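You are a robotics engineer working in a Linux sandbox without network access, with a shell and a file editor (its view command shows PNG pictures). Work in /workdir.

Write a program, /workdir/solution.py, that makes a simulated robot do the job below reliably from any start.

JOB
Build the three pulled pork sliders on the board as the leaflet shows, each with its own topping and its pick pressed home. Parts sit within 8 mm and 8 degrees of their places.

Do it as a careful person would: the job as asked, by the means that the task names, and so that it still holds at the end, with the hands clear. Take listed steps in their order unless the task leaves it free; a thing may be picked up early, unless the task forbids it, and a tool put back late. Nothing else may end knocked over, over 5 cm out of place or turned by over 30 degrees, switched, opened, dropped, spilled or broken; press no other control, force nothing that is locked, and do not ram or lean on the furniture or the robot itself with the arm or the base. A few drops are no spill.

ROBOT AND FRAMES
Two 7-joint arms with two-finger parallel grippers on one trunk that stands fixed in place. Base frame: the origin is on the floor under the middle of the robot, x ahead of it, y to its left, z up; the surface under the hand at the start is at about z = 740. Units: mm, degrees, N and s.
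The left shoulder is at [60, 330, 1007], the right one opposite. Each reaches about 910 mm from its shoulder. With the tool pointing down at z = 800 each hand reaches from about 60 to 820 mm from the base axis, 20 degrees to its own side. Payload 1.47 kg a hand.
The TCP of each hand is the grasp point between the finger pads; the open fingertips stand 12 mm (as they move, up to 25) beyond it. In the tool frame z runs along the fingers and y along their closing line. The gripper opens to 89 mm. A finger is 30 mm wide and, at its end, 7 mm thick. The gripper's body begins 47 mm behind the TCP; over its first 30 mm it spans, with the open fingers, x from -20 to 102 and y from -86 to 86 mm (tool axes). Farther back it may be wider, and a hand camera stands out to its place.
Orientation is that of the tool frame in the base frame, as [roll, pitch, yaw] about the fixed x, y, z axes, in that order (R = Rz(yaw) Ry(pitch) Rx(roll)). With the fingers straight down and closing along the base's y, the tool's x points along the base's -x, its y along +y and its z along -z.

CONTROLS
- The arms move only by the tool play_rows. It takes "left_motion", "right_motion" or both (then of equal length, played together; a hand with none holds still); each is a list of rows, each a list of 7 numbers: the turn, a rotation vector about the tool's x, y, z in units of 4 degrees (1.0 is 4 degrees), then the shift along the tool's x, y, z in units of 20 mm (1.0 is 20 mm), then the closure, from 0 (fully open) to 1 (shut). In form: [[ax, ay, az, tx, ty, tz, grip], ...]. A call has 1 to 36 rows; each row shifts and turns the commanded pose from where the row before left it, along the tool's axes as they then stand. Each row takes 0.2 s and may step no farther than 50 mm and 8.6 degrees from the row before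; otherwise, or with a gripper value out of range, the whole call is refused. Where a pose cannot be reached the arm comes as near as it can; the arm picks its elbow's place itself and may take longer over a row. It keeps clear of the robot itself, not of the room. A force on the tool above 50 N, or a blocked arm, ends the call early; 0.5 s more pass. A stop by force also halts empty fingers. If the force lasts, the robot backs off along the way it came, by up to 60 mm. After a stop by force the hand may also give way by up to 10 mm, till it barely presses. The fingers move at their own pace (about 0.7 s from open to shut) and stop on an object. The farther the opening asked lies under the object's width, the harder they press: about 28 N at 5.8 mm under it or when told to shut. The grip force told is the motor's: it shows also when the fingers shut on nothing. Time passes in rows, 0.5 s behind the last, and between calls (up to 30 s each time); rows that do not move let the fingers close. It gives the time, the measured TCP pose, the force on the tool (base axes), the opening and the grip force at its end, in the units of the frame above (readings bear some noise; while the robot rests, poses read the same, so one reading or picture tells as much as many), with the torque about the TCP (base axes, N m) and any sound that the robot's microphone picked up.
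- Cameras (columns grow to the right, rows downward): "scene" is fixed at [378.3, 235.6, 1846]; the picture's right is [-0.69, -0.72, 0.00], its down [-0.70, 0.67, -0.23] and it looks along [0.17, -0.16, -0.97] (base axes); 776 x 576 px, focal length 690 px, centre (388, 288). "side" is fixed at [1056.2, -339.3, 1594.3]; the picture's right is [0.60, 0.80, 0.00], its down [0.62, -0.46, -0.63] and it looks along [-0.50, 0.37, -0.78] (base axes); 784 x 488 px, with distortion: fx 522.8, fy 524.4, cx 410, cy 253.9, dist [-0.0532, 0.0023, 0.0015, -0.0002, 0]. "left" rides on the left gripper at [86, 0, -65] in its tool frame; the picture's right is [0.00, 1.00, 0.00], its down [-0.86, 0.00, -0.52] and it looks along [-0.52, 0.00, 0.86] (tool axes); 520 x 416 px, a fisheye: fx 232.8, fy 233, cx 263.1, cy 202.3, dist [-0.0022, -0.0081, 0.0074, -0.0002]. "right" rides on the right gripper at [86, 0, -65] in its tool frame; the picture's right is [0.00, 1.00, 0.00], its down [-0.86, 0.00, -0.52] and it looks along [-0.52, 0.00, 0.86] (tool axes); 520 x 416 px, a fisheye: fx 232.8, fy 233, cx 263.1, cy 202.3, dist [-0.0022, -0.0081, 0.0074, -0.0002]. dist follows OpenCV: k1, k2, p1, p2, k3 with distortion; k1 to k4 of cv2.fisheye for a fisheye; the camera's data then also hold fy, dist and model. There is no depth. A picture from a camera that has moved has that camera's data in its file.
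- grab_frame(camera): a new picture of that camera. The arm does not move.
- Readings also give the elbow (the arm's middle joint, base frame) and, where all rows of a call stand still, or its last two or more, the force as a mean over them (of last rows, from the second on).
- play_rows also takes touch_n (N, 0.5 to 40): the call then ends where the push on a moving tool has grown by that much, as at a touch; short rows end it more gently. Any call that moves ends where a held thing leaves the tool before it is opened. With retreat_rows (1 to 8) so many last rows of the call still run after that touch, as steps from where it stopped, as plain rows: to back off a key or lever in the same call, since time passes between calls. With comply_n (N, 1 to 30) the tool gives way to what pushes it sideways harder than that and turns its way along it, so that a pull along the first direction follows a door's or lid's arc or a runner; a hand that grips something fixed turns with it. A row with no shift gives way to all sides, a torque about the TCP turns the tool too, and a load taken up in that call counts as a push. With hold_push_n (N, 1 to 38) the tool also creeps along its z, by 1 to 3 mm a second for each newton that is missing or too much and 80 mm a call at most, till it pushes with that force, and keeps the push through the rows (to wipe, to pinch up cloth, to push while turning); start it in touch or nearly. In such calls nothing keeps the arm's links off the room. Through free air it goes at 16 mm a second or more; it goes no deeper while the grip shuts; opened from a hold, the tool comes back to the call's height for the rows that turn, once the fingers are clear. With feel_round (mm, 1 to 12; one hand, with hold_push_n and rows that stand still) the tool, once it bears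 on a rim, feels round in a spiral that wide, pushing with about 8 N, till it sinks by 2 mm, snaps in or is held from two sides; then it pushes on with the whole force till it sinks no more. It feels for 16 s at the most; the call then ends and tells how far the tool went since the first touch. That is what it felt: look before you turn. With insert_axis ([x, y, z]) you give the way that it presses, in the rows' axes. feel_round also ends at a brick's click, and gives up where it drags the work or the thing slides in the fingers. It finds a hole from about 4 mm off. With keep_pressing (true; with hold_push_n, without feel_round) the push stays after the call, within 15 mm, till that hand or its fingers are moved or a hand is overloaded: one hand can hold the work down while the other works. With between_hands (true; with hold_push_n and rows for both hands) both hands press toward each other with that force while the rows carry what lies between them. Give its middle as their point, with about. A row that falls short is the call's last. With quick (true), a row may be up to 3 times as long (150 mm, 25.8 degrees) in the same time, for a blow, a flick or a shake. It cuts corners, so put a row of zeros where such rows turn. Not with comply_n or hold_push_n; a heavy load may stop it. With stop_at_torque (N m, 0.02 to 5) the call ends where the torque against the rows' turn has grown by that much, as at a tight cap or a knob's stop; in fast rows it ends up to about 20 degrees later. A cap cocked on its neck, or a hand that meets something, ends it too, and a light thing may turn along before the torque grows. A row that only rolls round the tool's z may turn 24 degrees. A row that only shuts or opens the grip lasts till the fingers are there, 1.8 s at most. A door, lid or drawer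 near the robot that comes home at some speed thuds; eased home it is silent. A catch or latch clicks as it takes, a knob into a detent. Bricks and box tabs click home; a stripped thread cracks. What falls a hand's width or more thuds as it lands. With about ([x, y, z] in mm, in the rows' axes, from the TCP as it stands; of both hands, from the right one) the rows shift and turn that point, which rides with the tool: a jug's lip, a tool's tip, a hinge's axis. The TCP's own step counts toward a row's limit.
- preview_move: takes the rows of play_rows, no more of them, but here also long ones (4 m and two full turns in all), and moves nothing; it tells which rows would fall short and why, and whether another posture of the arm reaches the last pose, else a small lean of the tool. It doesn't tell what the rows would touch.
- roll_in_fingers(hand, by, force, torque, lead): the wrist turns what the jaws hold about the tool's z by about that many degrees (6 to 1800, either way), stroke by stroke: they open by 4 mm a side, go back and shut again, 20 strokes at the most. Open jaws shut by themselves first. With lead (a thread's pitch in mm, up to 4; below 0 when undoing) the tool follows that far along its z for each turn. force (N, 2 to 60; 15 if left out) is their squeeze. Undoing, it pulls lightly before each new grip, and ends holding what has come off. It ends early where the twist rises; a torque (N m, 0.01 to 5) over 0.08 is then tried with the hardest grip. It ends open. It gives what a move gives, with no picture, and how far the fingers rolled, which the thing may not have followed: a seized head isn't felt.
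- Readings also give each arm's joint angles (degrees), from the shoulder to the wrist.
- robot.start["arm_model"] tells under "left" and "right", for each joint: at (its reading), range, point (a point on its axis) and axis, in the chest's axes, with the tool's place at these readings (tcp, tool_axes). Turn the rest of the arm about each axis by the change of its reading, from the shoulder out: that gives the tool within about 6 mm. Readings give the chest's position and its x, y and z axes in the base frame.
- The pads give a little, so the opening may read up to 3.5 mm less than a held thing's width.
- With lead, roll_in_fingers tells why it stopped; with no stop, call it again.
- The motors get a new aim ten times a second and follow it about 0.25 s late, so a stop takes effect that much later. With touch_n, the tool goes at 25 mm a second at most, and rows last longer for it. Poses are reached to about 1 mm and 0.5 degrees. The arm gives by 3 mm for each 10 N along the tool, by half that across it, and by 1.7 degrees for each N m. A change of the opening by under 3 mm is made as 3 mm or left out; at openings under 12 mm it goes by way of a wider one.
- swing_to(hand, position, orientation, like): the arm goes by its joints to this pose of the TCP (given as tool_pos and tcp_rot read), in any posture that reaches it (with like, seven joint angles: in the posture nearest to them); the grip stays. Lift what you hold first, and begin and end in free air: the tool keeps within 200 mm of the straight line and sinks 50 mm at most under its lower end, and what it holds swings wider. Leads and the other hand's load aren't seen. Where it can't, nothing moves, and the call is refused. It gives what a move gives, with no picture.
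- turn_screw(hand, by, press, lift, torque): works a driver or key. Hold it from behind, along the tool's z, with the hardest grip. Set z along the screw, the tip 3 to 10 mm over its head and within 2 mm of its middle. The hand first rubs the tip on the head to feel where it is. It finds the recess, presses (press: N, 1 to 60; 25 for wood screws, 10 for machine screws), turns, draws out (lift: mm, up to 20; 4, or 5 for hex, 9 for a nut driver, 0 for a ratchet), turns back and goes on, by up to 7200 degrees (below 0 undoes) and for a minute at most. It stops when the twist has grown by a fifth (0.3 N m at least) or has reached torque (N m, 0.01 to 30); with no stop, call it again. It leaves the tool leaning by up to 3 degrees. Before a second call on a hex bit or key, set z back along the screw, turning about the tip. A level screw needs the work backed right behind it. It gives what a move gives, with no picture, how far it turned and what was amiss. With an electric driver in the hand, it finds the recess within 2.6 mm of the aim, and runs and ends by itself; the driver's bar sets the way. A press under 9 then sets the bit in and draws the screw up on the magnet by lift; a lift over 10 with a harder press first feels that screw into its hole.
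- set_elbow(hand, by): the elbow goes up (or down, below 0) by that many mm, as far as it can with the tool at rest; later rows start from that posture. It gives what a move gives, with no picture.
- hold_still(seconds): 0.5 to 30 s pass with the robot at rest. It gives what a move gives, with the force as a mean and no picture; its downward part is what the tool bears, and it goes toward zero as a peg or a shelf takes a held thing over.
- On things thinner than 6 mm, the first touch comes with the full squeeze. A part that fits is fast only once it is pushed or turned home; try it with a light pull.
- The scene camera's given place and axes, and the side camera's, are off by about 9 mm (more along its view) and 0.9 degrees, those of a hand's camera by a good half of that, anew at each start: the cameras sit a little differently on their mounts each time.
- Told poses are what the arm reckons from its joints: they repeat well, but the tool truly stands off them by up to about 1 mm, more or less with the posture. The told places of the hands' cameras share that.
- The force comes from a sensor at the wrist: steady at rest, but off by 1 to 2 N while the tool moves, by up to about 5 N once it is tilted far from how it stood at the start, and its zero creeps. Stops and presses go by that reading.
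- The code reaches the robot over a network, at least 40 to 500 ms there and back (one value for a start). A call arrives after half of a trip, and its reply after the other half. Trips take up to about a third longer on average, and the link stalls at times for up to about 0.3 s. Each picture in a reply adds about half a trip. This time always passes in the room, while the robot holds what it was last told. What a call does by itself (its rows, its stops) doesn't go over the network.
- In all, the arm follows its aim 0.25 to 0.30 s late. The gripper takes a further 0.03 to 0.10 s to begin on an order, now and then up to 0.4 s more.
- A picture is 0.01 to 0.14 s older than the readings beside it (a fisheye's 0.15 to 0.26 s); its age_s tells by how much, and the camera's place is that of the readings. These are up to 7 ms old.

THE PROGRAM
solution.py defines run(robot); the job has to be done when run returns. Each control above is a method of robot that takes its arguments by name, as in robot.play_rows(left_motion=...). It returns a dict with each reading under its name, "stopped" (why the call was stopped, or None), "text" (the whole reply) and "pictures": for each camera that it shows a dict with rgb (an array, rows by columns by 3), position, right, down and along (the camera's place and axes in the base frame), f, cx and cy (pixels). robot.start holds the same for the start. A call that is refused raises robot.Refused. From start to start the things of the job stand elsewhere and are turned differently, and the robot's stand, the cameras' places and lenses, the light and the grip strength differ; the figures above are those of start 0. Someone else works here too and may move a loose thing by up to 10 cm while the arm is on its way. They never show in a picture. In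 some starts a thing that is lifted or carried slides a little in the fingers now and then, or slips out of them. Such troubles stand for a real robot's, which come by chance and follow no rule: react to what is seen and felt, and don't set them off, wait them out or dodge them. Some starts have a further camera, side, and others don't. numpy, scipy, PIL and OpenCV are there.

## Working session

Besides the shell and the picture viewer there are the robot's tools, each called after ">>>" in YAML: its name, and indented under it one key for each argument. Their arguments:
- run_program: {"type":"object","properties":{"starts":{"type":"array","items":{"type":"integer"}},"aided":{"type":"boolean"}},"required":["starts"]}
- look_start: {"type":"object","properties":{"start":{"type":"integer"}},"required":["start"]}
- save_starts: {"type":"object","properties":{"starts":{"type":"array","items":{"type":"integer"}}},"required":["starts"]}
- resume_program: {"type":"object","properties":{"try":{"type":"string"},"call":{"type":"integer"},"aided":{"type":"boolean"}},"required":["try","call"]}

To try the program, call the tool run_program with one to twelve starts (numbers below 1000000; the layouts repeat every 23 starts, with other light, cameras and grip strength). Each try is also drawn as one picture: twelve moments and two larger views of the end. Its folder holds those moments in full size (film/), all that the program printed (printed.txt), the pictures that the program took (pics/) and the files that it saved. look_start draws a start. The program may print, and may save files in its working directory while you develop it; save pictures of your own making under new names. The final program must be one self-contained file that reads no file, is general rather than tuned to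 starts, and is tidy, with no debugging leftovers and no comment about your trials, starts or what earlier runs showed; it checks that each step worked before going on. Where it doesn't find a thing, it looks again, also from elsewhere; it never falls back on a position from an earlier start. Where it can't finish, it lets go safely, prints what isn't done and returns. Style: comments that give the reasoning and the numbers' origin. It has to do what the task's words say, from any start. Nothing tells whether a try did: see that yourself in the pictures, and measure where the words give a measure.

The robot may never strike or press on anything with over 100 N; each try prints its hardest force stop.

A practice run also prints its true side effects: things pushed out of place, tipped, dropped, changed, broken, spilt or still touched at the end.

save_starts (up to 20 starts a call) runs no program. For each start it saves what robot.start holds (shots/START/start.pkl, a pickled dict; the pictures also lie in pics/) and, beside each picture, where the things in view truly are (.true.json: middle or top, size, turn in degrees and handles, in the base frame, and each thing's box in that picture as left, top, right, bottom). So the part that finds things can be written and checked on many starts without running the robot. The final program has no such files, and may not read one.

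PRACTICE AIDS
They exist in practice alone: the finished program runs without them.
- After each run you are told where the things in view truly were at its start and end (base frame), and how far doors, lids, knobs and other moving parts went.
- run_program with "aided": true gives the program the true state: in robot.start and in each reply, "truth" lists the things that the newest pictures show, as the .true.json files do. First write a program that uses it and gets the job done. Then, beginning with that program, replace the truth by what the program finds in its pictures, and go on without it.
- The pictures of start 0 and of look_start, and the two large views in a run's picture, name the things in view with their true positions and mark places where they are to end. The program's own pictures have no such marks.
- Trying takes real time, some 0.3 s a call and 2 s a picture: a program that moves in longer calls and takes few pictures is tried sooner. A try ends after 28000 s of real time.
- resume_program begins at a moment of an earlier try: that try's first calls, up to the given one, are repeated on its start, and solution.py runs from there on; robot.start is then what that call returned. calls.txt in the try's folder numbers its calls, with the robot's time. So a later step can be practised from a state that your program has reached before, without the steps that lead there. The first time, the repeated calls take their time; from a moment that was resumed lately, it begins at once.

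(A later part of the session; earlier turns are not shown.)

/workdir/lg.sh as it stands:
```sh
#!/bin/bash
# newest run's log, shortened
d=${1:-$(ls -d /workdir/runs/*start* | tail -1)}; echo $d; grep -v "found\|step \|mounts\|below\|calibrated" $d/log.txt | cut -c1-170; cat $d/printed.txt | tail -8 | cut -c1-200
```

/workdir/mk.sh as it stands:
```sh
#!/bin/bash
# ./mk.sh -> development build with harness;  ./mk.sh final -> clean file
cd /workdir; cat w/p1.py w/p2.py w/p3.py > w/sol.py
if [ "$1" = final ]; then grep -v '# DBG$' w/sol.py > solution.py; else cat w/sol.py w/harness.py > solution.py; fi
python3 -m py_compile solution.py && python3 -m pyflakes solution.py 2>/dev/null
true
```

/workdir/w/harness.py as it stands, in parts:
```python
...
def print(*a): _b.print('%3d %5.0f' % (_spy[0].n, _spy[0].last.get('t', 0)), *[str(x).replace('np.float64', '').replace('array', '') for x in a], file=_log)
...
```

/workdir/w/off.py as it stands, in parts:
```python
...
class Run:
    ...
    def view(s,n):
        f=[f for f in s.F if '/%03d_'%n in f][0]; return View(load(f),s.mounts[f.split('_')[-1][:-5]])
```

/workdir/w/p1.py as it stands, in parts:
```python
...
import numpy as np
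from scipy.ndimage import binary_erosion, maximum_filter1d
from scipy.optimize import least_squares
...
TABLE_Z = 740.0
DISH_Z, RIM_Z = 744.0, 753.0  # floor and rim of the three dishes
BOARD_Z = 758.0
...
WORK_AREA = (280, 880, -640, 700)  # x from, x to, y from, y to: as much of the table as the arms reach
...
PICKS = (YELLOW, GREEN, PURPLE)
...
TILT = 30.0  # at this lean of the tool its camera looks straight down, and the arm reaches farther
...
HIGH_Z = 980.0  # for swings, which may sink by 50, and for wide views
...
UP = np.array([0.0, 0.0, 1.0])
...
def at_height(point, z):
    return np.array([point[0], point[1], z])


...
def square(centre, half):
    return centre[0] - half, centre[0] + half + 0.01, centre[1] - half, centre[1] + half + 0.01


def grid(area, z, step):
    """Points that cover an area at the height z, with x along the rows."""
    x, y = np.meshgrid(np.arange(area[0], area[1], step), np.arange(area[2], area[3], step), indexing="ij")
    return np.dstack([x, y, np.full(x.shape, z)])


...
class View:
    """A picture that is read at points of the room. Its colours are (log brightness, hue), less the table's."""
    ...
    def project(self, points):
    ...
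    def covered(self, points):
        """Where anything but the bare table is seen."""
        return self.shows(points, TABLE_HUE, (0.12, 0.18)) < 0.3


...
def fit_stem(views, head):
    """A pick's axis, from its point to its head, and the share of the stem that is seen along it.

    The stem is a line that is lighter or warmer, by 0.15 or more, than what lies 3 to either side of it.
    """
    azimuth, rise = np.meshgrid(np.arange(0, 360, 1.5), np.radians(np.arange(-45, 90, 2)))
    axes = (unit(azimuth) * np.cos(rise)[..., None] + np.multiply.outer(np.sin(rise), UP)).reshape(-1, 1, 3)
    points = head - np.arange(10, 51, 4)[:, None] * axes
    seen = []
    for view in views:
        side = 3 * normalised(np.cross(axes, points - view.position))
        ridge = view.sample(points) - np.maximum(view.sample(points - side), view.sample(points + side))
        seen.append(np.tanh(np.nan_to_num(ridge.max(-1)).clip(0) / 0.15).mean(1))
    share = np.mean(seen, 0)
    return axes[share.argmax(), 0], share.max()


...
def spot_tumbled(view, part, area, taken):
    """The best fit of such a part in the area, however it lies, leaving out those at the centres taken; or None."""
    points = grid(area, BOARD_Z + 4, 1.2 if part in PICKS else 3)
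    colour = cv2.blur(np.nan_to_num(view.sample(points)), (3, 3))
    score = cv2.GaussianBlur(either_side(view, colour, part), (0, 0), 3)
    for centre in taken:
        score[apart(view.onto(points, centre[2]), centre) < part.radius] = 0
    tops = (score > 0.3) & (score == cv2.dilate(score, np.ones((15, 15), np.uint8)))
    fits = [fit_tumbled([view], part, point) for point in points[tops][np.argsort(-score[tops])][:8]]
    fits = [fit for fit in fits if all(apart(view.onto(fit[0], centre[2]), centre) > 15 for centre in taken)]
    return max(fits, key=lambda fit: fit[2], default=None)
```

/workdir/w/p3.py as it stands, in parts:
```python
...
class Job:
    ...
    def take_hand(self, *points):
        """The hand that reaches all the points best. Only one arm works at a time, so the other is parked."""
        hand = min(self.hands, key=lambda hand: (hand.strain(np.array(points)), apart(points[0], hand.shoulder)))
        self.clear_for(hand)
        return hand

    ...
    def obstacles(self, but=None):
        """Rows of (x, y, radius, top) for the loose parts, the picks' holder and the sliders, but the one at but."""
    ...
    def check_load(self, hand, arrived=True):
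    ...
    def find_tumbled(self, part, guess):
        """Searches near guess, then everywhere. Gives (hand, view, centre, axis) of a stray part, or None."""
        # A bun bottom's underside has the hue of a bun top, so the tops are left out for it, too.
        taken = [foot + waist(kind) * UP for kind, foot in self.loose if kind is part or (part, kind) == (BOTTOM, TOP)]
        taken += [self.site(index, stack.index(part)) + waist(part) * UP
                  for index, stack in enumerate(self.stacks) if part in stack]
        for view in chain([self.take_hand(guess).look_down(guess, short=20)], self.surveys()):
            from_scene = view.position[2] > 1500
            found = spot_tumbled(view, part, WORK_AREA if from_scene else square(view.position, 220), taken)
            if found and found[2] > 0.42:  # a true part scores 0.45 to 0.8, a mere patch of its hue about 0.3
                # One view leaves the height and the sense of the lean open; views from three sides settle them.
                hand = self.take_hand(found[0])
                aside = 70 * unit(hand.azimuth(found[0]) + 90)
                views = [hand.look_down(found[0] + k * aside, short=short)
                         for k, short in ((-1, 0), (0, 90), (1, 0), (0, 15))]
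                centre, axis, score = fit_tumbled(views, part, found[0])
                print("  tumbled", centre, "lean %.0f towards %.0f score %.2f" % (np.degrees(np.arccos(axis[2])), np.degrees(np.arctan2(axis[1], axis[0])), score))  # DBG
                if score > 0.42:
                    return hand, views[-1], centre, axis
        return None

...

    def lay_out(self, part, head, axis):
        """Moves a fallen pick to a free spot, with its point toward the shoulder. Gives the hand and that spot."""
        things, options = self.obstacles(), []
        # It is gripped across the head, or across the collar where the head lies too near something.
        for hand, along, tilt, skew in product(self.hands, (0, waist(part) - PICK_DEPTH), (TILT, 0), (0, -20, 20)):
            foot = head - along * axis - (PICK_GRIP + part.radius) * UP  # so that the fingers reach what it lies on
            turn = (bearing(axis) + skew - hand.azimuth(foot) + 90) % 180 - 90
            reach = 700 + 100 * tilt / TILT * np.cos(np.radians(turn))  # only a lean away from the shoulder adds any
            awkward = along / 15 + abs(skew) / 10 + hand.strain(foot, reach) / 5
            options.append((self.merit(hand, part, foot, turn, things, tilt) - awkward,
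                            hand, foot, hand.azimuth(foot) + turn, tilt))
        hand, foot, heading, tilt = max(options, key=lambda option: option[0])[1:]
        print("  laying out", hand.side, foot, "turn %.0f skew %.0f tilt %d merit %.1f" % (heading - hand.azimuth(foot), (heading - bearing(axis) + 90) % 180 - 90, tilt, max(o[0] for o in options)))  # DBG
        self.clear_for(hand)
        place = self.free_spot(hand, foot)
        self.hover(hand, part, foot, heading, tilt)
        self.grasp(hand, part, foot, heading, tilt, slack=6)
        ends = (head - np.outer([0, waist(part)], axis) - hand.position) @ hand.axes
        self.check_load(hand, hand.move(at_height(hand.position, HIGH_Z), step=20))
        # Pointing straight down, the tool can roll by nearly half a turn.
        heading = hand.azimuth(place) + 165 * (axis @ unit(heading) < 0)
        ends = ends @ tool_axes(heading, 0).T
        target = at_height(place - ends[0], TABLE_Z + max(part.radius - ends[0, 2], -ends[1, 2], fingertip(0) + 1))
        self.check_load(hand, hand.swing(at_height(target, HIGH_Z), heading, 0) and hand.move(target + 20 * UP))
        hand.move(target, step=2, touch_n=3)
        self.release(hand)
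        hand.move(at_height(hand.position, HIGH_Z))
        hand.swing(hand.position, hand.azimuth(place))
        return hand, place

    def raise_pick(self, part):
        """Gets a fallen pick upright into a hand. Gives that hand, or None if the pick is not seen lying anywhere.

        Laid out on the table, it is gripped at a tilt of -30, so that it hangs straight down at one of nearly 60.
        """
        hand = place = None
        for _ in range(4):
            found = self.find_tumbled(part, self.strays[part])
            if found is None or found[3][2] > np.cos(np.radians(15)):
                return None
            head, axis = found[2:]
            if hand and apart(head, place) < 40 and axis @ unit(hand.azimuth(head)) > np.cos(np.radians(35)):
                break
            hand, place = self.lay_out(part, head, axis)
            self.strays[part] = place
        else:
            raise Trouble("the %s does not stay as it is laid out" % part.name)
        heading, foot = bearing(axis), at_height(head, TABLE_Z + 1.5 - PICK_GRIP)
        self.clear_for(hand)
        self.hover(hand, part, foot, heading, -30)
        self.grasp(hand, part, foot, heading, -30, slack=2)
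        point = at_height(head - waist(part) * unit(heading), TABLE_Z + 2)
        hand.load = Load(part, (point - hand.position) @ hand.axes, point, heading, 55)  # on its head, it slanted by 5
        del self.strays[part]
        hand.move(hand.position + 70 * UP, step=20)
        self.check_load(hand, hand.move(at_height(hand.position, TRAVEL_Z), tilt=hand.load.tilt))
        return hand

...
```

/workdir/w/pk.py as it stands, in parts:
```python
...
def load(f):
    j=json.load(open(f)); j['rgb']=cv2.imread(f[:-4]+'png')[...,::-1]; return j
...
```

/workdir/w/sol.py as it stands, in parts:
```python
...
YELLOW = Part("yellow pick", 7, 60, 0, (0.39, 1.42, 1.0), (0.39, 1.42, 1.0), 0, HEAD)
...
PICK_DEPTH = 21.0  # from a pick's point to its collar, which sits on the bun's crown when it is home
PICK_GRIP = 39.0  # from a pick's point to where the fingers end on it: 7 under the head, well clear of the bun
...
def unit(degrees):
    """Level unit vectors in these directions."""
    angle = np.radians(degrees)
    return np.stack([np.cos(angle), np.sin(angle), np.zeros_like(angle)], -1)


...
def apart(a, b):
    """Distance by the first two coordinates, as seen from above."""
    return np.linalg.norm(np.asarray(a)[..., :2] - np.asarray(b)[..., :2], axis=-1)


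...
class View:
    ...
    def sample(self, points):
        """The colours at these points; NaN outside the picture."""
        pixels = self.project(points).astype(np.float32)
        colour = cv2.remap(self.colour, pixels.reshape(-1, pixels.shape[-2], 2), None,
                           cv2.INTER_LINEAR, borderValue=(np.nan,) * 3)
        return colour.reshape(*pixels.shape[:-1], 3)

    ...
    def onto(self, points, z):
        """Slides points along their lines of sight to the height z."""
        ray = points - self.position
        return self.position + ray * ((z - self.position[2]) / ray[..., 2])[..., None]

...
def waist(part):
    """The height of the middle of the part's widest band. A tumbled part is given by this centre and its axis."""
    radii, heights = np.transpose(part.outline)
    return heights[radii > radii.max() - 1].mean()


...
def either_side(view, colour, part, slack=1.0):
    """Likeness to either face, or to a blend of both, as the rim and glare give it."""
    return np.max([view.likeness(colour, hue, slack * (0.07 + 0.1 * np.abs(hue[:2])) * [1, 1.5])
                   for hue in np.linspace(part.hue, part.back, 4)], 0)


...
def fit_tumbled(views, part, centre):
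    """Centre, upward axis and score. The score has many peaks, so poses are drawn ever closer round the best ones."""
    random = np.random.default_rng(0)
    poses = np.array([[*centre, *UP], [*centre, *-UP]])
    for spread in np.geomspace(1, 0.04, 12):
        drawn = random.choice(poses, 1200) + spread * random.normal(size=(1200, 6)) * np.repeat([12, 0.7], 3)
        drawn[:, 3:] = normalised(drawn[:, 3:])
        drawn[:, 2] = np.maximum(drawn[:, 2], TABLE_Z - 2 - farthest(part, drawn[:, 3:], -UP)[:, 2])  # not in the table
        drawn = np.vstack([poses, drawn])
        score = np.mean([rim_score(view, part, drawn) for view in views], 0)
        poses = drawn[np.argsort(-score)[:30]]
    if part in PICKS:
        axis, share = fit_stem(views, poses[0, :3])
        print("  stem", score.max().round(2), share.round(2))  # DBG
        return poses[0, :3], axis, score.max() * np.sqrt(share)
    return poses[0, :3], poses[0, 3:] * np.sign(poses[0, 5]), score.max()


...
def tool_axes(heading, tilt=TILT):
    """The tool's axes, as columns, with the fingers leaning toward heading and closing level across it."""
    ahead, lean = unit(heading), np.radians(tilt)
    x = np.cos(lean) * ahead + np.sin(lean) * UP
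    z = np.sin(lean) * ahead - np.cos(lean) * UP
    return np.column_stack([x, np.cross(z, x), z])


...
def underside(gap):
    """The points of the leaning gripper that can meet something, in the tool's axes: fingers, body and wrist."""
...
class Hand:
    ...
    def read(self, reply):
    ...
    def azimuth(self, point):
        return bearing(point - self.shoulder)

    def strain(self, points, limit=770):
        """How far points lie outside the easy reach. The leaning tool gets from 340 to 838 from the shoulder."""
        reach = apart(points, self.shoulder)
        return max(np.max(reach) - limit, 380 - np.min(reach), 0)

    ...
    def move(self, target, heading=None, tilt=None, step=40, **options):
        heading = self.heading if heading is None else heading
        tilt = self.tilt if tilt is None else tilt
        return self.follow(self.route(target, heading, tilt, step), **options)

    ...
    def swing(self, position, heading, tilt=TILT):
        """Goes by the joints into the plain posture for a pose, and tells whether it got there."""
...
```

```bash
cd /workdir && python3 - <<'E'
def sub(s,a,b):
    assert s.count(a)==1,(s.count(a),a); return s.replace(a,b)
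p=open('w/p1.py').read()
p=sub(p,'import binary_erosion, maximum','import binary_erosion, binary_opening, maximum')
open('w/p1.py','w').write(p)
p=open('w/p3.py').read()
p=sub(p,'def lay_out(self, part, head, axis):','def lay_out(self, view, part, head, axis):')
p=sub(p,'''        things, options = self.obstacles(), []
''','''        points = grid(square(head, 70), RIM_Z - 3, 4)
        taken = binary_opening(view.covered(points), iterations=3)  # things over 20 wide, so not the pick
        edges = points[taken & ~binary_erosion(taken, border_value=1)]
        things, options = np.vstack([self.obstacles(), *[(x, y, 3, BOARD_Z) for x, y, _ in edges]]), []
''')
p=sub(p,'''            reach = 700 + 100 * tilt / TILT * np.cos(np.radians(turn))  # only a lean away from the shoulder adds any
            awkward = along / 15 + abs(skew) / 10 + hand.strain(foot, reach) / 5
''','''            reach = 660 + 140 * tilt / TILT * np.cos(np.radians(turn))  # by the arm's model, with 20 to spare
            awkward = along / 15 + abs(skew) / 10 + hand.strain(foot, reach) / 2
''')
p=sub(p,'''        self.check_load(hand, hand.swing(at_height(target, HIGH_Z), heading, 0) and hand.move(target + 20 * UP))
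''','''        self.check_load(hand, hand.move(at_height(target, HIGH_Z), heading, 0) and hand.move(target + 20 * UP))
''')
p=sub(p,'''            head, axis = found[2:]
''','''            _, view, head, axis = found
''')
p=sub(p,'self.lay_out(part, head, axis)','self.lay_out(view, part, head, axis)')
p=sub(p,'''        ends = ends @ tool_axes(heading, 0).T
''','''        ends = ends @ tool_axes(heading, 0).T
        print("  place", place, hand.azimuth(place), heading)  # DBG
''')
open('w/p3.py','w').write(p)
E
sed -i 's/grep -v "found\\|/grep -v "  found\\|  stem \\|/' lg.sh
python3 w/pk.py 087_start336 auto auto "SEED=1; KINDS=PICKS; CHANCE=1; SPAN=(0.15,1.0)"
```

```text
call 232
```

>>> resume_program:
  try: "087_start336"
  call: 232
  aided: true

```text
start 336: the program ran to its end; ended at 2265 s after 944 calls; force stops 0; side effects: none; picture: runs/092_start336/film.png
truly, at the start (base frame, mm): slider board middle [539.0, 40.0, 749.0], turned 20.0 degrees; bun bottom middle [663.0, 427.0, 752.0], turned -110.0 degrees; pulled pork portion middle [681.0, -236.0, 753.0], turned -79.0 degrees; coleslaw portion middle [520.0, -246.0, 749.0], turned -101.0 degrees; bun top middle [751.0, 395.0, 757.0], turned -110.0 degrees; bun bottom middle [634.0, 347.0, 752.0], turned -110.0 degrees; pulled pork portion middle [696.0, -320.0, 753.0], turned -79.0 degrees; pickle slice middle [506.0, -323.0, 749.0], turned -101.0 degrees; bun top middle [722.0, 315.0, 757.0], turned -110.0 degrees; bun bottom middle [605.0, 268.0, 752.0], turned -110.0 degrees; pulled pork portion middle [712.0, -404.0, 753.0], turned -79.0 degrees; onion slice middle [535.0, -169.0, 749.0], turned -101.0 degrees; bun top middle [694.0, 236.0, 757.0], turned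 -110.0 degrees; yellow pick middle [754.0, 54.0, 777.0], turned -85.0 degrees; green pick middle [758.0, 9.0, 777.0], turned -85.0 degrees; purple pick middle [750.0, 98.0, 777.0], turned -85.0 degrees
truly, at the end (base frame, mm): slider board middle [539.0, 40.0, 749.0], turned 20.0 degrees; bun bottom middle [456.0, 9.0, 766.0], turned -157.0 degrees; pulled pork portion middle [621.0, 71.0, 783.0], turned -52.0 degrees; coleslaw portion middle [622.0, 71.0, 797.0], turned -76.0 degrees; bun top middle [455.0, 10.0, 815.0], turned -153.0 degrees; bun bottom middle [539.0, 41.0, 766.0], turned -143.0 degrees; pulled pork portion middle [539.0, 40.0, 783.0], turned -41.0 degrees; pickle slice middle [538.0, 40.0, 797.0], turned -64.0 degrees; bun top middle [539.0, 40.0, 815.0], turned -140.0 degrees; bun bottom middle [622.0, 72.0, 766.0], turned -127.0 degrees; pulled pork portion middle [457.0, 8.0, 783.0], turned -34.0 degrees; onion slice middle [457.0, 10.0, 797.0], turned -78.0 degrees; bun top middle [622.0, 71.0, 815.0], turned -126.0 degrees; yellow pick middle [668.0, 68.0, 788.0], turned -116.0 degrees; green pick middle [758.0, 9.0, 777.0], turned -85.0 degrees; purple pick middle [750.0, 98.0, 777.0], turned -85.0 degrees
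```

```bash
cd /workdir && ./lg.sh
```

```text
/workdir/runs/092_start336
240   434   grip 13.9 27.7 [ 0.3 -0.6  2.2]
241   436 INJECT yellow pick 2 10
243   440   short [104.4 -21.9 -31. ] 111.13338014219711 [ 33.5  31.  -11.1 102.5  -2.1  17.5  14.1]
246   444 Setback: the yellow pick slipped out of the fingers.
251   450    ~ AT yellow pick [668.0, 68.0, 788.0] tilt 180 pic 3
261   470   tumbled [667.6  68.9 765.5] lean 11 towards 147 score 0.23
279   507   tumbled [668.   69.  762.3] lean 19 towards -102 score 0.22
395   730 Setback: no yellow pick is found.
405   744   tumbled [667.7  68.7 763.8] lean 27 towards 146 score 0.20
425   788   tumbled [667.8  68.5 766. ] lean 7 towards 148 score 0.28
553  1030 Setback: no yellow pick is found.
563  1044   tumbled [667.7  68.9 765.3] lean 5 towards -149 score 0.25
573  1068   tumbled [668.1  68.9 763.6] lean 11 towards 148 score 0.26
591  1104   tumbled [667.4  68.6 766.8] lean 7 towards -160 score 0.24
598  1126   short [ 0.1 -1.  -3.2] 3.3669945966043673 [  0.  -41.6  35.2 154.6  40.9  35.4 -29.3]
699  1315 Setback: no yellow pick is found.
709  1332   tumbled [667.6  69.2 763.9] lean 5 towards 148 score 0.25
719  1357   tumbled [668.4  69.2 765.4] lean 9 towards 141 score 0.24
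737  1393   tumbled [667.9  68.8 766.6] lean 7 towards 144 score 0.24
851  1621 Setback: no yellow pick is found.
861  1635   tumbled [667.9  68.9 763.2] lean 5 towards 136 score 0.25
871  1660   tumbled [668.3  68.4 764. ] lean 5 towards 168 score 0.21
896  1720   short [2.4 0.9 1.6] 3.073624683212741 [ 74.8   9.1 -48.8 131.2  22.8  13.5 -17.1]
1012  1939 Setback: no yellow pick is found.
1022  1956   tumbled [667.6  69.  765.3] lean 5 towards -159 score 0.24
1032  1981   tumbled [668.1  68.5 765.9] lean 5 towards 170 score 0.24
1050  2018   tumbled [667.6  68.8 766.3] lean 9 towards -159 score 0.24
1057  2040   short [-2.6  1.6 -2.3] 3.817979098976708 [  9.9 -39.   25.6 155.9  30.3  32.6 -22.2]
1175  2259 Setback: no yellow pick is found.
1175  2259 Stopped: no yellow pick is found. Not done: the yellow pick of slider 1, the green pick of slider 2, the purple pick of slider 3.
```

```bash
cd /workdir && python3 - <<'E'
def sub(s,a,b):
    assert s.count(a)==1,(s.count(a),a); return s.replace(a,b)
p=open('w/p1.py').read()
p=sub(p,'np.radians(np.arange(-45, 90, 2))','np.radians(np.arange(-89, 90, 2))')
open('w/p1.py','w').write(p)
E
./mk.sh; cat > w/z2.py <<'E'
import sys,pickle,cv2,time,numpy as np
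sys.path.insert(0,'/workdir/w'); from sol import *
np.set_printoptions(precision=2,suppress=True,linewidth=200)
D=pickle.load(open(f'/workdir/runs/{sys.argv[1]}/data.pkl','rb'))
def V(d):
    p=dict(d['pic']); p['rgb']=cv2.imdecode(p['rgb'],1); return View(p,np.zeros(6) if d['mount'] is None else d['mount'])
part=PICKS[int(sys.argv[2])]
for i in range(int(sys.argv[3]),int(sys.argv[4])):
    v=V(D[i]); f=spot_tumbled(v,part,WORK_AREA if v.position[2]>1500 else square(v.position,220),[]); print(i,D[i]['n'],D[i]['cam'],D[i]['tag'][2:],f)
ims=[]
for i in range(int(sys.argv[3]),int(sys.argv[4])):
    t=[t for t in D[i]['truth'] if t['name']==part.name]
    if t:
        v=V(D[i]); x,y=v.project(np.array(t[0]['centre'])).round().astype(int); im=np.pad(v.picture['rgb'],((50,50),(50,50),(0,0)))[y:y+100,x:x+100,::-1]
        if im.shape[:2]==(100,100): ims.append(cv2.resize(im,(250,250),interpolation=cv2.INTER_CUBIC))
cv2.imwrite('/workdir/w/a.png',np.hstack(ims[:6]))
E
python3 w/z2.py 092_start336 0 3 10
```

```text
3 251 left ['find_tumbled', 'raise_pick'] None
  stem 0.51 0.88
4 253 scene ['raise_pick', 'pin'] (array([661.65,  73.29, 746.14]), array([ 0.29, -0.15, -0.95]), np.float64(0.48099436253603983))
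  stem 0.72 0.94
5 255 left ['find_tumbled', 'raise_pick'] (array([669.15,  70.25, 752.21]), array([ 0.19,  0.12, -0.97]), np.float64(0.6977164947712617))
  stem 0.31 0.94
6 257 left ['find_tumbled', 'raise_pick'] (array([679.43,  64.97, 746.17]), array([ 0.36, -0.22, -0.91]), np.float64(0.3028046034968592))
  stem 0.48 0.84
7 259 left ['find_tumbled', 'raise_pick'] (array([666.8 ,  64.7 , 746.26]), array([0.11, 0.27, 0.96]), np.float64(0.43738190029560065))
  stem 0.5 0.68
8 261 left ['find_tumbled', 'raise_pick'] (array([668.47,  68.97, 746.08]), array([ 0.05,  0.  , -1.  ]), np.float64(0.41170321618522715))
  stem 0.4 0.99
9 263 left ['surveys', 'find_tumbled'] (array([680.47,  71.96, 746.64]), array([ 0.37,  0.13, -0.92]), np.float64(0.3958397173014712))
```

View /workdir/w/a.png

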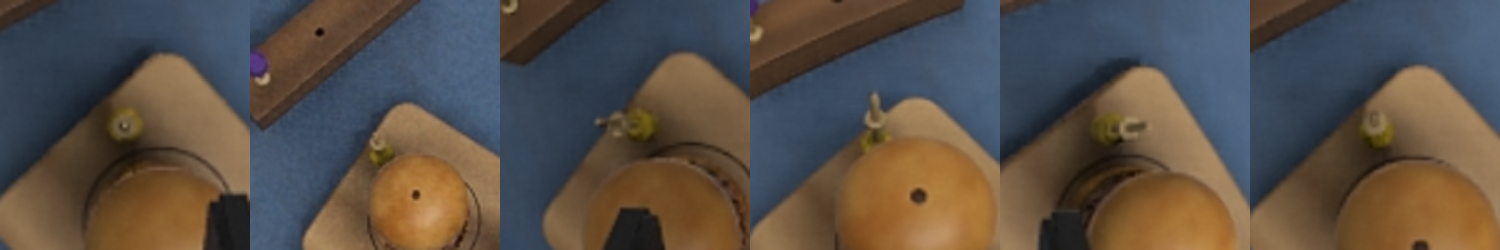

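```bash
cd /workdir && cat > w/z3.py <<'E'
import sys,pickle,cv2,time,json,glob,numpy as np,io,contextlib
from multiprocessing import Pool
sys.path.insert(0,'/workdir/w'); from sol import *
import sol; sol.print=lambda *a:None
np.set_printoptions(precision=2,suppress=True,linewidth=200)
D=pickle.load(open(f'/workdir/runs/092_start336/data.pkl','rb'))
def V(d):
    p=dict(d['pic']); p['rgb']=cv2.imdecode(p['rgb'],1); return View(p,np.zeros(6) if d['mount'] is None else d['mount'])
i=0
while i<len(D)-4:
    if all(d['tag'][2]=='find_tumbled' or d['tag'][2]=='<listcomp>' for d in D[i:i+4] if len(d['tag'])>2) and all(len(d['tag'])>2 for d in D[i:i+4]) and i>4 and i<60:
        print(i,fit_tumbled([V(d) for d in D[i:i+4]],YELLOW,np.array([665,70,750.]))); i+=4
    else: i+=1
def job(a):
    s,cam=a; f=f'/workdir/shots/{s}/pics/000_{cam}'
    j=json.load(open(f+'.json')); j['rgb']=cv2.imread(f+'.png')[...,::-1]; v=View(j); out=[]
    T=json.load(open(f'/workdir/shots/{s}/pics/000_scene.true.json')); T=T if isinstance(T,list) else T['things']
    for part in PICKS:
        r=spot_tumbled(v,part,WORK_AREA if cam=='scene' else square(v.position,260),[])
        t=[x for x in T if x['name']==part.name]
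        if r and t:
            head=np.add(t[0]['centre'],[0,0,22.5]); out.append((apart(v.onto(r[0],head[2]),head)<10,round(r[2],2),s,cam,part.name[:3],r[0].round()))
    return out
with Pool(4) as P: R=sum(P.map(job,[(s,c) for s in range(12) for c in ('scene','left','right')]),[])
print('true',sorted(r[1] for r in R if r[0]))
for r in sorted([r for r in R if not r[0]],key=lambda r:-r[1])[:14]: print(r[1:])
E
timeout 500 python3 w/z3.py 2>&1 | sed 's/np.float64//g;s/array//g' | cut -c1-400
```

```text
5 (([667.65,  68.76, 765.68]), ([ 0.09, -0.01, -1.  ]), (0.2794692601964543))
13 (([667.83,  69.18, 761.89]), ([ 0.16,  0.1 , -0.98]), (0.2810830948758255))
true [(0.39), (0.51), (0.52), (0.57), (0.57), (0.7)]
((0.69), 9, 'scene', 'yel', ([ 823., -141.,  747.]))
((0.69), 10, 'scene', 'yel', ([771.,  -9., 769.]))
((0.68), 1, 'scene', 'yel', ([688.,  68., 780.]))
((0.67), 3, 'scene', 'yel', ([793.,  23., 764.]))
((0.67), 7, 'scene', 'yel', ([735.,  83., 789.]))
((0.67), 8, 'scene', 'yel', ([764.,  -4., 767.]))
((0.64), 2, 'scene', 'yel', ([782.,  91., 780.]))
((0.64), 6, 'scene', 'yel', ([803., -27., 756.]))
((0.63), 7, 'scene', 'gre', ([732.,  36., 786.]))
((0.6), 3, 'scene', 'pur', ([779.,  72., 793.]))
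((0.58), 4, 'scene', 'pur', ([797.,  42., 797.]))
((0.57), 1, 'scene', 'gre', ([719.,  16., 753.]))
((0.57), 8, 'scene', 'gre', ([741., -45., 765.]))
((0.57), 8, 'scene', 'pur', ([796.,  31., 758.]))
```

```bash
cd /workdir && sed -i 's/score.max() \* np.sqrt(share)/np.sqrt(score.max() * share)/' w/p1.py && ./mk.sh && cat > w/z3.py <<'E'
import sys,pickle,cv2,time,json,glob,numpy as np,re
from multiprocessing import Pool
sys.path.insert(0,'/workdir/w'); from sol import *
import sol; sol.print=lambda *a:None
np.set_printoptions(precision=2,suppress=True,linewidth=200)
# every hand picture of some finished runs: candidates that lie far from any true pick
def job(f):
    j=json.load(open(f)); j['rgb']=cv2.imread(f[:-4]+'png')[...,::-1]; v=View(j); s=re.search(r'start(\d+)',f)[1]; out=[]
    T=json.load(open(f'/workdir/shots/{s}/pics/000_scene.true.json')); T=T if isinstance(T,list) else T['things']
    heads=[np.add(x['centre'],[0,0,22.5]) for x in T if x['name'].endswith(' pick')]
    for part in PICKS:
        points = grid(WORK_AREA if v.position[2]>1500 else square(v.position,220), BOARD_Z + 4, 1.2)
        colour = cv2.blur(np.nan_to_num(v.sample(points)), (3, 3))
        score = cv2.GaussianBlur(either_side(v, colour, part), (0, 0), 3)
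        for h in heads: score[apart(v.onto(points,h[2]),h)<40]=0
        tops = (score > 0.3) & (score == cv2.dilate(score, np.ones((15, 15), np.uint8)))
        for p in points[tops][np.argsort(-score[tops])][:2]:
            r=fit_tumbled([v],part,p); near=min(T,key=lambda t:apart(t['centre'],r[0]))
            out.append((round(r[2],2),s,f[-14:-5],part.name[:3],r[0].round(),near['name'],round(apart(near['centre'],r[0]))))
    return out
F=[]
for s in (337,338,340,341,342,343):
    G=sorted(glob.glob(f'/workdir/runs/087_start{s}/pics/*.json')); F+=[f for f in G[:-15] if 'side' not in f][-12:]+[f for f in G if 'scene' in f][:1]
with Pool(4) as P: R=sum(P.map(job,F),[])
print(len(F),len(R))
for r in sorted(R,key=lambda r:-r[0])[:14]: print(r)
E
timeout 550 python3 w/z3.py 2>&1 | sed 's/np.float64//g;s/array//g' | cut -c1-200
```

```text
78 0
```

```bash
cd /workdir && python3 - <<'E'
def sub(s,a,b):
    assert s.count(a)==1,(s.count(a),a); return s.replace(a,b)
p=open('w/p3.py').read()
a=p.index('        # It is gripped across the head'); b=p.index('        hand, foot, heading, tilt = max(options')
p=p[:a]+'''        # It is gripped across the head, or across the collar where the head lies too near something.
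        collar = waist(part) - PICK_DEPTH
        for hand, along, tilt, turn in product(self.hands, (0, collar), (TILT, 0), range(-90, 91, 10)):
            foot = head - along * axis - (PICK_GRIP + part.radius) * UP  # so that the fingers reach what it lies on
            heading = hand.azimuth(foot) + turn
            skew = abs(axis @ unit(heading + 90))
            reach = 660 + 140 * tilt / TILT * np.cos(np.radians(turn))  # by the arm's model, with 20 to spare
            awkward = along / 15 + 20 * skew ** 2 + 2 * (tilt == 0) + hand.strain(foot, reach) / 2
            if skew < 0.5:  # else a finger comes down on the stem
                merit = self.merit(hand, part, foot, turn, things, tilt) - awkward
                options.append((merit, hand, foot, heading, tilt))
'''+p[b:]
p=sub(p,'165 * (axis @ unit(heading) < 0)','165 * (axis @ hand.axes[:, 0] < 0)')
open('w/p3.py','w').write(p)
E
cat > w/ex5.py <<'E'
SEED=1; KINDS=PICKS[1:]; CHANCE=1; SPAN=(0.15,1.0)
def _extra(self): self.strays[YELLOW] = np.array([690., 70, 790])
E
python3 w/pk.py 087_start336 250 auto w/ex5.py
```

```text
call 250
```

>>> resume_program:
  try: "092_start336"
  call: 250
  aided: true

```text
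start 336: the program ran to its end; ended at 1674 s after 610 calls; force stops 0; side effects: none; picture: runs/093_start336/film.png
truly, at the start (base frame, mm): slider board middle [539.0, 40.0, 749.0], turned 20.0 degrees; bun bottom middle [663.0, 427.0, 752.0], turned -110.0 degrees; pulled pork portion middle [681.0, -236.0, 753.0], turned -79.0 degrees; coleslaw portion middle [520.0, -246.0, 749.0], turned -101.0 degrees; bun top middle [751.0, 395.0, 757.0], turned -110.0 degrees; bun bottom middle [634.0, 347.0, 752.0], turned -110.0 degrees; pulled pork portion middle [696.0, -320.0, 753.0], turned -79.0 degrees; pickle slice middle [506.0, -323.0, 749.0], turned -101.0 degrees; bun top middle [722.0, 315.0, 757.0], turned -110.0 degrees; bun bottom middle [605.0, 268.0, 752.0], turned -110.0 degrees; pulled pork portion middle [712.0, -404.0, 753.0], turned -79.0 degrees; onion slice middle [535.0, -169.0, 749.0], turned -101.0 degrees; bun top middle [694.0, 236.0, 757.0], turned -110.0 degrees; yellow pick middle [754.0, 54.0, 777.0], turned -85.0 degrees; green pick middle [758.0, 9.0, 777.0], turned -85.0 degrees; purple pick middle [750.0, 98.0, 777.0], turned -85.0 degrees
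truly, at the end (base frame, mm): slider board middle [539.0, 40.0, 749.0], turned 20.0 degrees; bun bottom middle [456.0, 9.0, 766.0], turned -157.0 degrees; pulled pork portion middle [621.0, 71.0, 783.0], turned -52.0 degrees; coleslaw portion middle [622.0, 71.0, 797.0], turned -76.0 degrees; bun top middle [455.0, 10.0, 815.0], turned -153.0 degrees; bun bottom middle [539.0, 41.0, 766.0], turned -143.0 degrees; pulled pork portion middle [539.0, 40.0, 783.0], turned -41.0 degrees; pickle slice middle [538.0, 40.0, 797.0], turned -64.0 degrees; bun top middle [539.0, 40.0, 815.0], turned -140.0 degrees; bun bottom middle [622.0, 72.0, 766.0], turned -127.0 degrees; pulled pork portion middle [457.0, 8.0, 783.0], turned -34.0 degrees; onion slice middle [457.0, 10.0, 797.0], turned -78.0 degrees; bun top middle [622.0, 71.0, 815.0], turned -126.0 degrees; yellow pick middle [526.0, 538.0, 770.0], turned -95.0 degrees; green pick middle [758.0, 9.0, 777.0], turned -85.0 degrees; purple pick middle [750.0, 98.0, 777.0], turned -85.0 degrees
```

```bash
cd /workdir && ./lg.sh | head -90
```

```text
/workdir/runs/093_start336
263   474   tumbled [668.3  68.7 767. ] lean 175 towards 9 score 0.41
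273   493   tumbled [667.7  68.7 765. ] lean 175 towards -57 score 0.44
273   493   laying out left [666.2  71.  750.4] turn 0 skew 34 tilt 0 merit 1.9
280   513   grip 9.2 28.3 [ 0.  -0.3 -0.2]
281   516   place [525.9 537.4 740. ] 24.00000000000001 24.00000000000001
289   533    ~ AT yellow pick [526.0, 538.0, 770.0] tilt 180 pic 14
310   579   short [2.1 0.4 2.5] 3.2773049019371707 [-25.4 -15.4   0.5 142.6  -0.6  22.7   0.4]
368   678 Setback: no yellow pick is found.
451   844 Setback: no yellow pick is found.
466   882   short [1.5 1.4 2.4] 3.1639344939963467 [ -0.4 -16.8 -25.  142.2 -16.2  23.6  11.6]
541  1022 Setback: no yellow pick is found.
599  1144   short [-2.7 -1.8 -0.6] 3.312556740137136 [ 39.9  20.7 -14.   99.    8.9  30.9  -5.9]
608  1164   short [-2.1  1.5 -1.9] 3.1977211696343804 [ 43.6 -36.   -9.3 156.7 -11.7  29.4   8.5]
616  1178 Setback: no yellow pick is found.
651  1258   short [ 1.3  1.4 -3.7] 4.17032092210386 [ 11.2 -18.1 -36.9 142.2 -23.1  24.   16.5]
680  1309   short [ 2.1  1.  -2.2] 3.197281447983372 [ -9.6 -15.5 -15.8 143.   -9.3  21.9   6.8]
694  1336 Setback: no yellow pick is found.
697  1346   short [-3.  -0.2  0.5] 3.0727465750274034 [-11.6 -16.6 -13.9 143.6  -8.9  22.6   6.8]
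781  1512 Setback: no yellow pick is found.
859  1671 Setback: no yellow pick is found.
859  1671 Stopped: no yellow pick is found. Not done: the yellow pick of slider 1, the green pick of slider 2, the purple pick of slider 3.
```

```bash
cd /workdir && cat > w/z4.py <<'E'
import sys,pickle,cv2,time,numpy as np
sys.path.insert(0,'/workdir/w'); from sol import *
np.set_printoptions(precision=2,suppress=True,linewidth=200)
D=pickle.load(open(f'/workdir/runs/{sys.argv[1]}/data.pkl','rb'))
def V(d):
    p=dict(d['pic']); p['rgb']=cv2.imdecode(p['rgb'],1); return View(p,np.zeros(6) if d['mount'] is None else d['mount'])
part=PICKS[int(sys.argv[2])]; ims=[]
for i in range(int(sys.argv[3]),int(sys.argv[4])):
    t=[t for t in D[i]['truth'] if t['name']==part.name]
    if not t: continue
    v=V(D[i]); c=np.array(t[0]['centre'])-[0,0,22]
    if v.position[2]<1500 and apart(c,v.position)>220: continue
    points=grid(square(v.onto(c,762),25),762,1.2); colour=cv2.blur(np.nan_to_num(v.sample(points)),(3,3))
    like=either_side(v,colour,part); k=np.unravel_index((colour[...,2]).argmax(),like.shape)
    print(i,D[i]['cam'],round(apart(c,v.position)),'gate %.2f'%cv2.GaussianBlur(like,(0,0),3).max(),colour[k],end=' ');print(fit_tumbled([v],part,v.onto(c,762))[2].round(2))
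    x,y=v.project(c).round().astype(int); im=np.pad(v.picture['rgb'],((25,25),(25,25),(0,0)))[y:y+50,x:x+50,::-1]
    if im.shape[:2]==(50,50): ims.append(cv2.resize(im,(200,200),interpolation=cv2.INTER_CUBIC))
cv2.imwrite('/workdir/w/a.png',np.hstack(ims[:7]))
E
python3 w/z4.py 093_start336 0 1 28 | paste - - | cut -c1-120
```

```text
1 left 6 gate 0.12 [-0.72  0.43  0.97]   stem 0.15 0.96	0.37
2 scene 282 gate 0.47 [-0.68  0.44  1.38]   stem 0.49 0.91	0.67
3 left 74 gate 0.67 [-0.68  0.41  1.46]   stem 0.69 0.9	0.79
4 left 104 gate 0.28 [-0.49  0.42  1.22]   stem 0.3 0.92	0.53
5 left 66 gate 0.54 [-0.49  0.41  1.32]   stem 0.62 0.92	0.76
6 left 29 gate 0.46 [-0.79  0.43  1.53]   stem 0.5 0.87	0.66
7 left 153 gate 0.37 [-0.4   0.43  1.28]   stem 0.36 0.89	0.57
8 left 67 gate 0.72 [-0.71  0.43  1.52]   stem 0.74 0.9	0.82
9 left 86 gate 0.56 [-0.7   0.43  1.5 ]   stem 0.64 0.81	0.72
10 left 71 gate 0.61 [-0.46  0.41  1.45]   stem 0.65 0.87	0.75
11 left 11 gate 0.20 [-0.88  0.42  1.1 ]   stem 0.23 0.96	0.47
13 left 88 gate 0.73 [-0.64  0.47  1.63]   stem 0.78 0.89	0.83
14 left 26 gate 0.19 [-0.15  0.4   1.16]   stem 0.31 0.71	0.47
15 scene 412 gate 0.00 [-0.27 -0.01  0.01]   stem 0.0 0.19	0.0
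21 left 141 gate 0.00 [-1.43  0.2   0.23]   stem 0.0 0.62	0.01
24 left 48 gate 0.26 [0.03 0.39 1.22]   stem 0.37 0.79	0.54
25 left 26 gate 0.19 [-0.14  0.4   1.17]   stem 0.32 0.78	0.5
26 scene 412 gate 0.00 [-0.29 -0.01  0.03]   stem 0.0 0.19	0.0
```

```bash
cd /workdir && python3 - <<'E'
def sub(s,a,b):
    assert s.count(a)==1,(s.count(a),a); return s.replace(a,b)
p=open('w/p1.py').read()
p=sub(p,'''    points = grid(area, BOARD_Z + 4, 1.2 if part in PICKS else 3)
''','''    step, least = (1.2, 0.12) if part in PICKS else (3, 0.3)  # a pick's collar can hide most of its small head
    points = grid(area, BOARD_Z + 4, step)
''')
p=sub(p,'(score > 0.3) & (score == cv2.dilate(score, np.ones((15, 15)','(score > least) & (score == cv2.dilate(score, np.ones((15, 15)')
open('w/p1.py','w').write(p)
p=open('w/p3.py').read()
p=sub(p,'''        for view in chain([self.take_hand(guess)''','''        least = 0.33 if part in PICKS else 0.42  # a true part scores 0.45 to 0.8, a mere patch of its hue about 0.3
        for view in chain([self.take_hand(guess)''')
p=sub(p,"if found and found[2] > 0.42:  # a true part scores 0.45 to 0.8, a mere patch of its hue about 0.3","if found and found[2] > least:")
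p=sub(p,"if score > 0.42:","if score > least:")
a=p.index("        ends = (head - np.outer"); b=p.index("        hand.move(target, step=2, touch_n=3)")
p=p[:a]+'''        held_head, held_axis = (head - hand.position) @ hand.axes, axis @ hand.axes
        self.check_load(hand, hand.move(at_height(hand.position, HIGH_Z), step=20))
        # The tool levels the pick as well as it can. Pointing straight down, it can also roll by nearly half a turn.
        outward = hand.azimuth(place)
        heading, tilt = max([(outward, 50), (outward, 25), (outward, 0), (outward + 165, 0)],
                            key=lambda way: tool_axes(*way) @ held_axis @ unit(outward))
        axes = tool_axes(heading, tilt)
        lowest = min(axes[2] @ held_head - part.radius, *np.vstack([held_head - waist(part) * held_axis,
                                                                    underside(hand.gap)]) @ axes[2])
        target = at_height(place - axes @ held_head, TABLE_Z + 1 - lowest)
        print("  place", place, heading - outward, tilt, axes @ held_axis)  # DBG
        self.check_load(hand, hand.move(at_height(target, HIGH_Z), heading, tilt) and hand.move(target + 20 * UP))
'''+p[b:]
p=sub(p,"hand.swing(hand.position, hand.azimuth(place))","hand.swing(hand.position, outward)")
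open('w/p3.py','w').write(p)
h=open('w/pk.py').read()
h=sub(h,"+'\\n')\nprint","+'\\n'+open('/workdir/w/limit.py').read())\nprint")
open('w/pk.py','w').write(h)
open('w/limit.py','w').write('''
_fetch = Job.fetch
def _fetch2(self, part, site):
    try: return _fetch(self, part, site)
    except Trouble as t:
        if "is found" in str(t): raise KeyError("dev stop: " + str(t))
        raise
Job.fetch = _fetch2
''')
E
sed -i 's/score > 0.3/score > 0.12/' w/z3.py; ./mk.sh; timeout 400 python3 w/z3.py 2>&1 | sed 's/np.float64//g;s/array//g' | cut -c1-200
sed -i 's/690., 70, 790/526., 538, 740/' w/ex5.py; python3 w/pk.py 087_start336 287 auto w/ex5.py
```

```text
78 18
((0.33), '343', '/224_left', 'yel', ([485.,  43., 744.]), 'slider board', 77)
((0.21), '338', '/269_left', 'yel', ([613., 165., 770.]), 'slider board', 98)
((0.21), '341', '/260_left', 'yel', ([615.,  37., 755.]), 'slider board', 38)
((0.2), '338', '/269_left', 'yel', ([610., 164., 777.]), 'slider board', 94)
((0.2), '340', '/245_left', 'yel', ([615., 101., 793.]), 'slider board', 71)
((0.2), '343', '/248_left', 'yel', ([568.,  90., 791.]), 'slider board', 75)
((0.19), '338', '/245_left', 'yel', ([595., 155., 791.]), 'slider board', 77)
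((0.19), '338', '/262_left', 'yel', ([524., 139., 774.]), 'slider board', 16)
((0.19), '340', '/264_left', 'yel', ([618., 110., 800.]), 'slider board', 78)
((0.19), '340', '/272_left', 'yel', ([617., 108., 792.]), 'slider board', 77)
((0.18), '340', '/264_left', 'yel', ([548.,  78., 773.]), 'slider board', 17)
((0.17), '338', '/262_left', 'yel', ([614., 161., 780.]), 'slider board', 97)
((0.17), '342', '/246_left', 'yel', ([613., 118., 787.]), 'slider board', 113)
((0.17), '343', '/269_left', 'yel', ([499., 129., 780.]), 'slider board', 10)
call 287
```

>>> resume_program:
  try: "093_start336"
  call: 287
  aided: true

```text
start 336: the program ran to its end; ended at 1598 s after 499 calls; force stops 0; side effects: none; picture: runs/094_start336/film.png
truly, at the start (base frame, mm): slider board middle [539.0, 40.0, 749.0], turned 20.0 degrees; bun bottom middle [663.0, 427.0, 752.0], turned -110.0 degrees; pulled pork portion middle [681.0, -236.0, 753.0], turned -79.0 degrees; coleslaw portion middle [520.0, -246.0, 749.0], turned -101.0 degrees; bun top middle [751.0, 395.0, 757.0], turned -110.0 degrees; bun bottom middle [634.0, 347.0, 752.0], turned -110.0 degrees; pulled pork portion middle [696.0, -320.0, 753.0], turned -79.0 degrees; pickle slice middle [506.0, -323.0, 749.0], turned -101.0 degrees; bun top middle [722.0, 315.0, 757.0], turned -110.0 degrees; bun bottom middle [605.0, 268.0, 752.0], turned -110.0 degrees; pulled pork portion middle [712.0, -404.0, 753.0], turned -79.0 degrees; onion slice middle [535.0, -169.0, 749.0], turned -101.0 degrees; bun top middle [694.0, 236.0, 757.0], turned -110.0 degrees; yellow pick middle [754.0, 54.0, 777.0], turned -85.0 degrees; green pick middle [758.0, 9.0, 777.0], turned -85.0 degrees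; purple pick middle [750.0, 98.0, 777.0], turned -85.0 degrees
truly, at the end (base frame, mm): slider board middle [539.0, 40.0, 749.0], turned 20.0 degrees; bun bottom middle [456.0, 9.0, 766.0], turned -157.0 degrees; pulled pork portion middle [621.0, 71.0, 783.0], turned -52.0 degrees; coleslaw portion middle [622.0, 71.0, 797.0], turned -76.0 degrees; bun top middle [455.0, 10.0, 815.0], turned -153.0 degrees; bun bottom middle [539.0, 41.0, 766.0], turned -143.0 degrees; pulled pork portion middle [539.0, 40.0, 783.0], turned -41.0 degrees; pickle slice middle [538.0, 40.0, 797.0], turned -64.0 degrees; bun top middle [539.0, 40.0, 815.0], turned -140.0 degrees; bun bottom middle [622.0, 72.0, 766.0], turned -127.0 degrees; pulled pork portion middle [457.0, 8.0, 783.0], turned -34.0 degrees; onion slice middle [457.0, 10.0, 797.0], turned -78.0 degrees; bun top middle [622.0, 71.0, 815.0], turned -126.0 degrees; yellow pick middle [524.0, 570.0, 745.0], turned -65.0 degrees; green pick middle [758.0, 9.0, 777.0], turned -85.0 degrees; purple pick middle [750.0, 98.0, 777.0], turned -85.0 degrees
```

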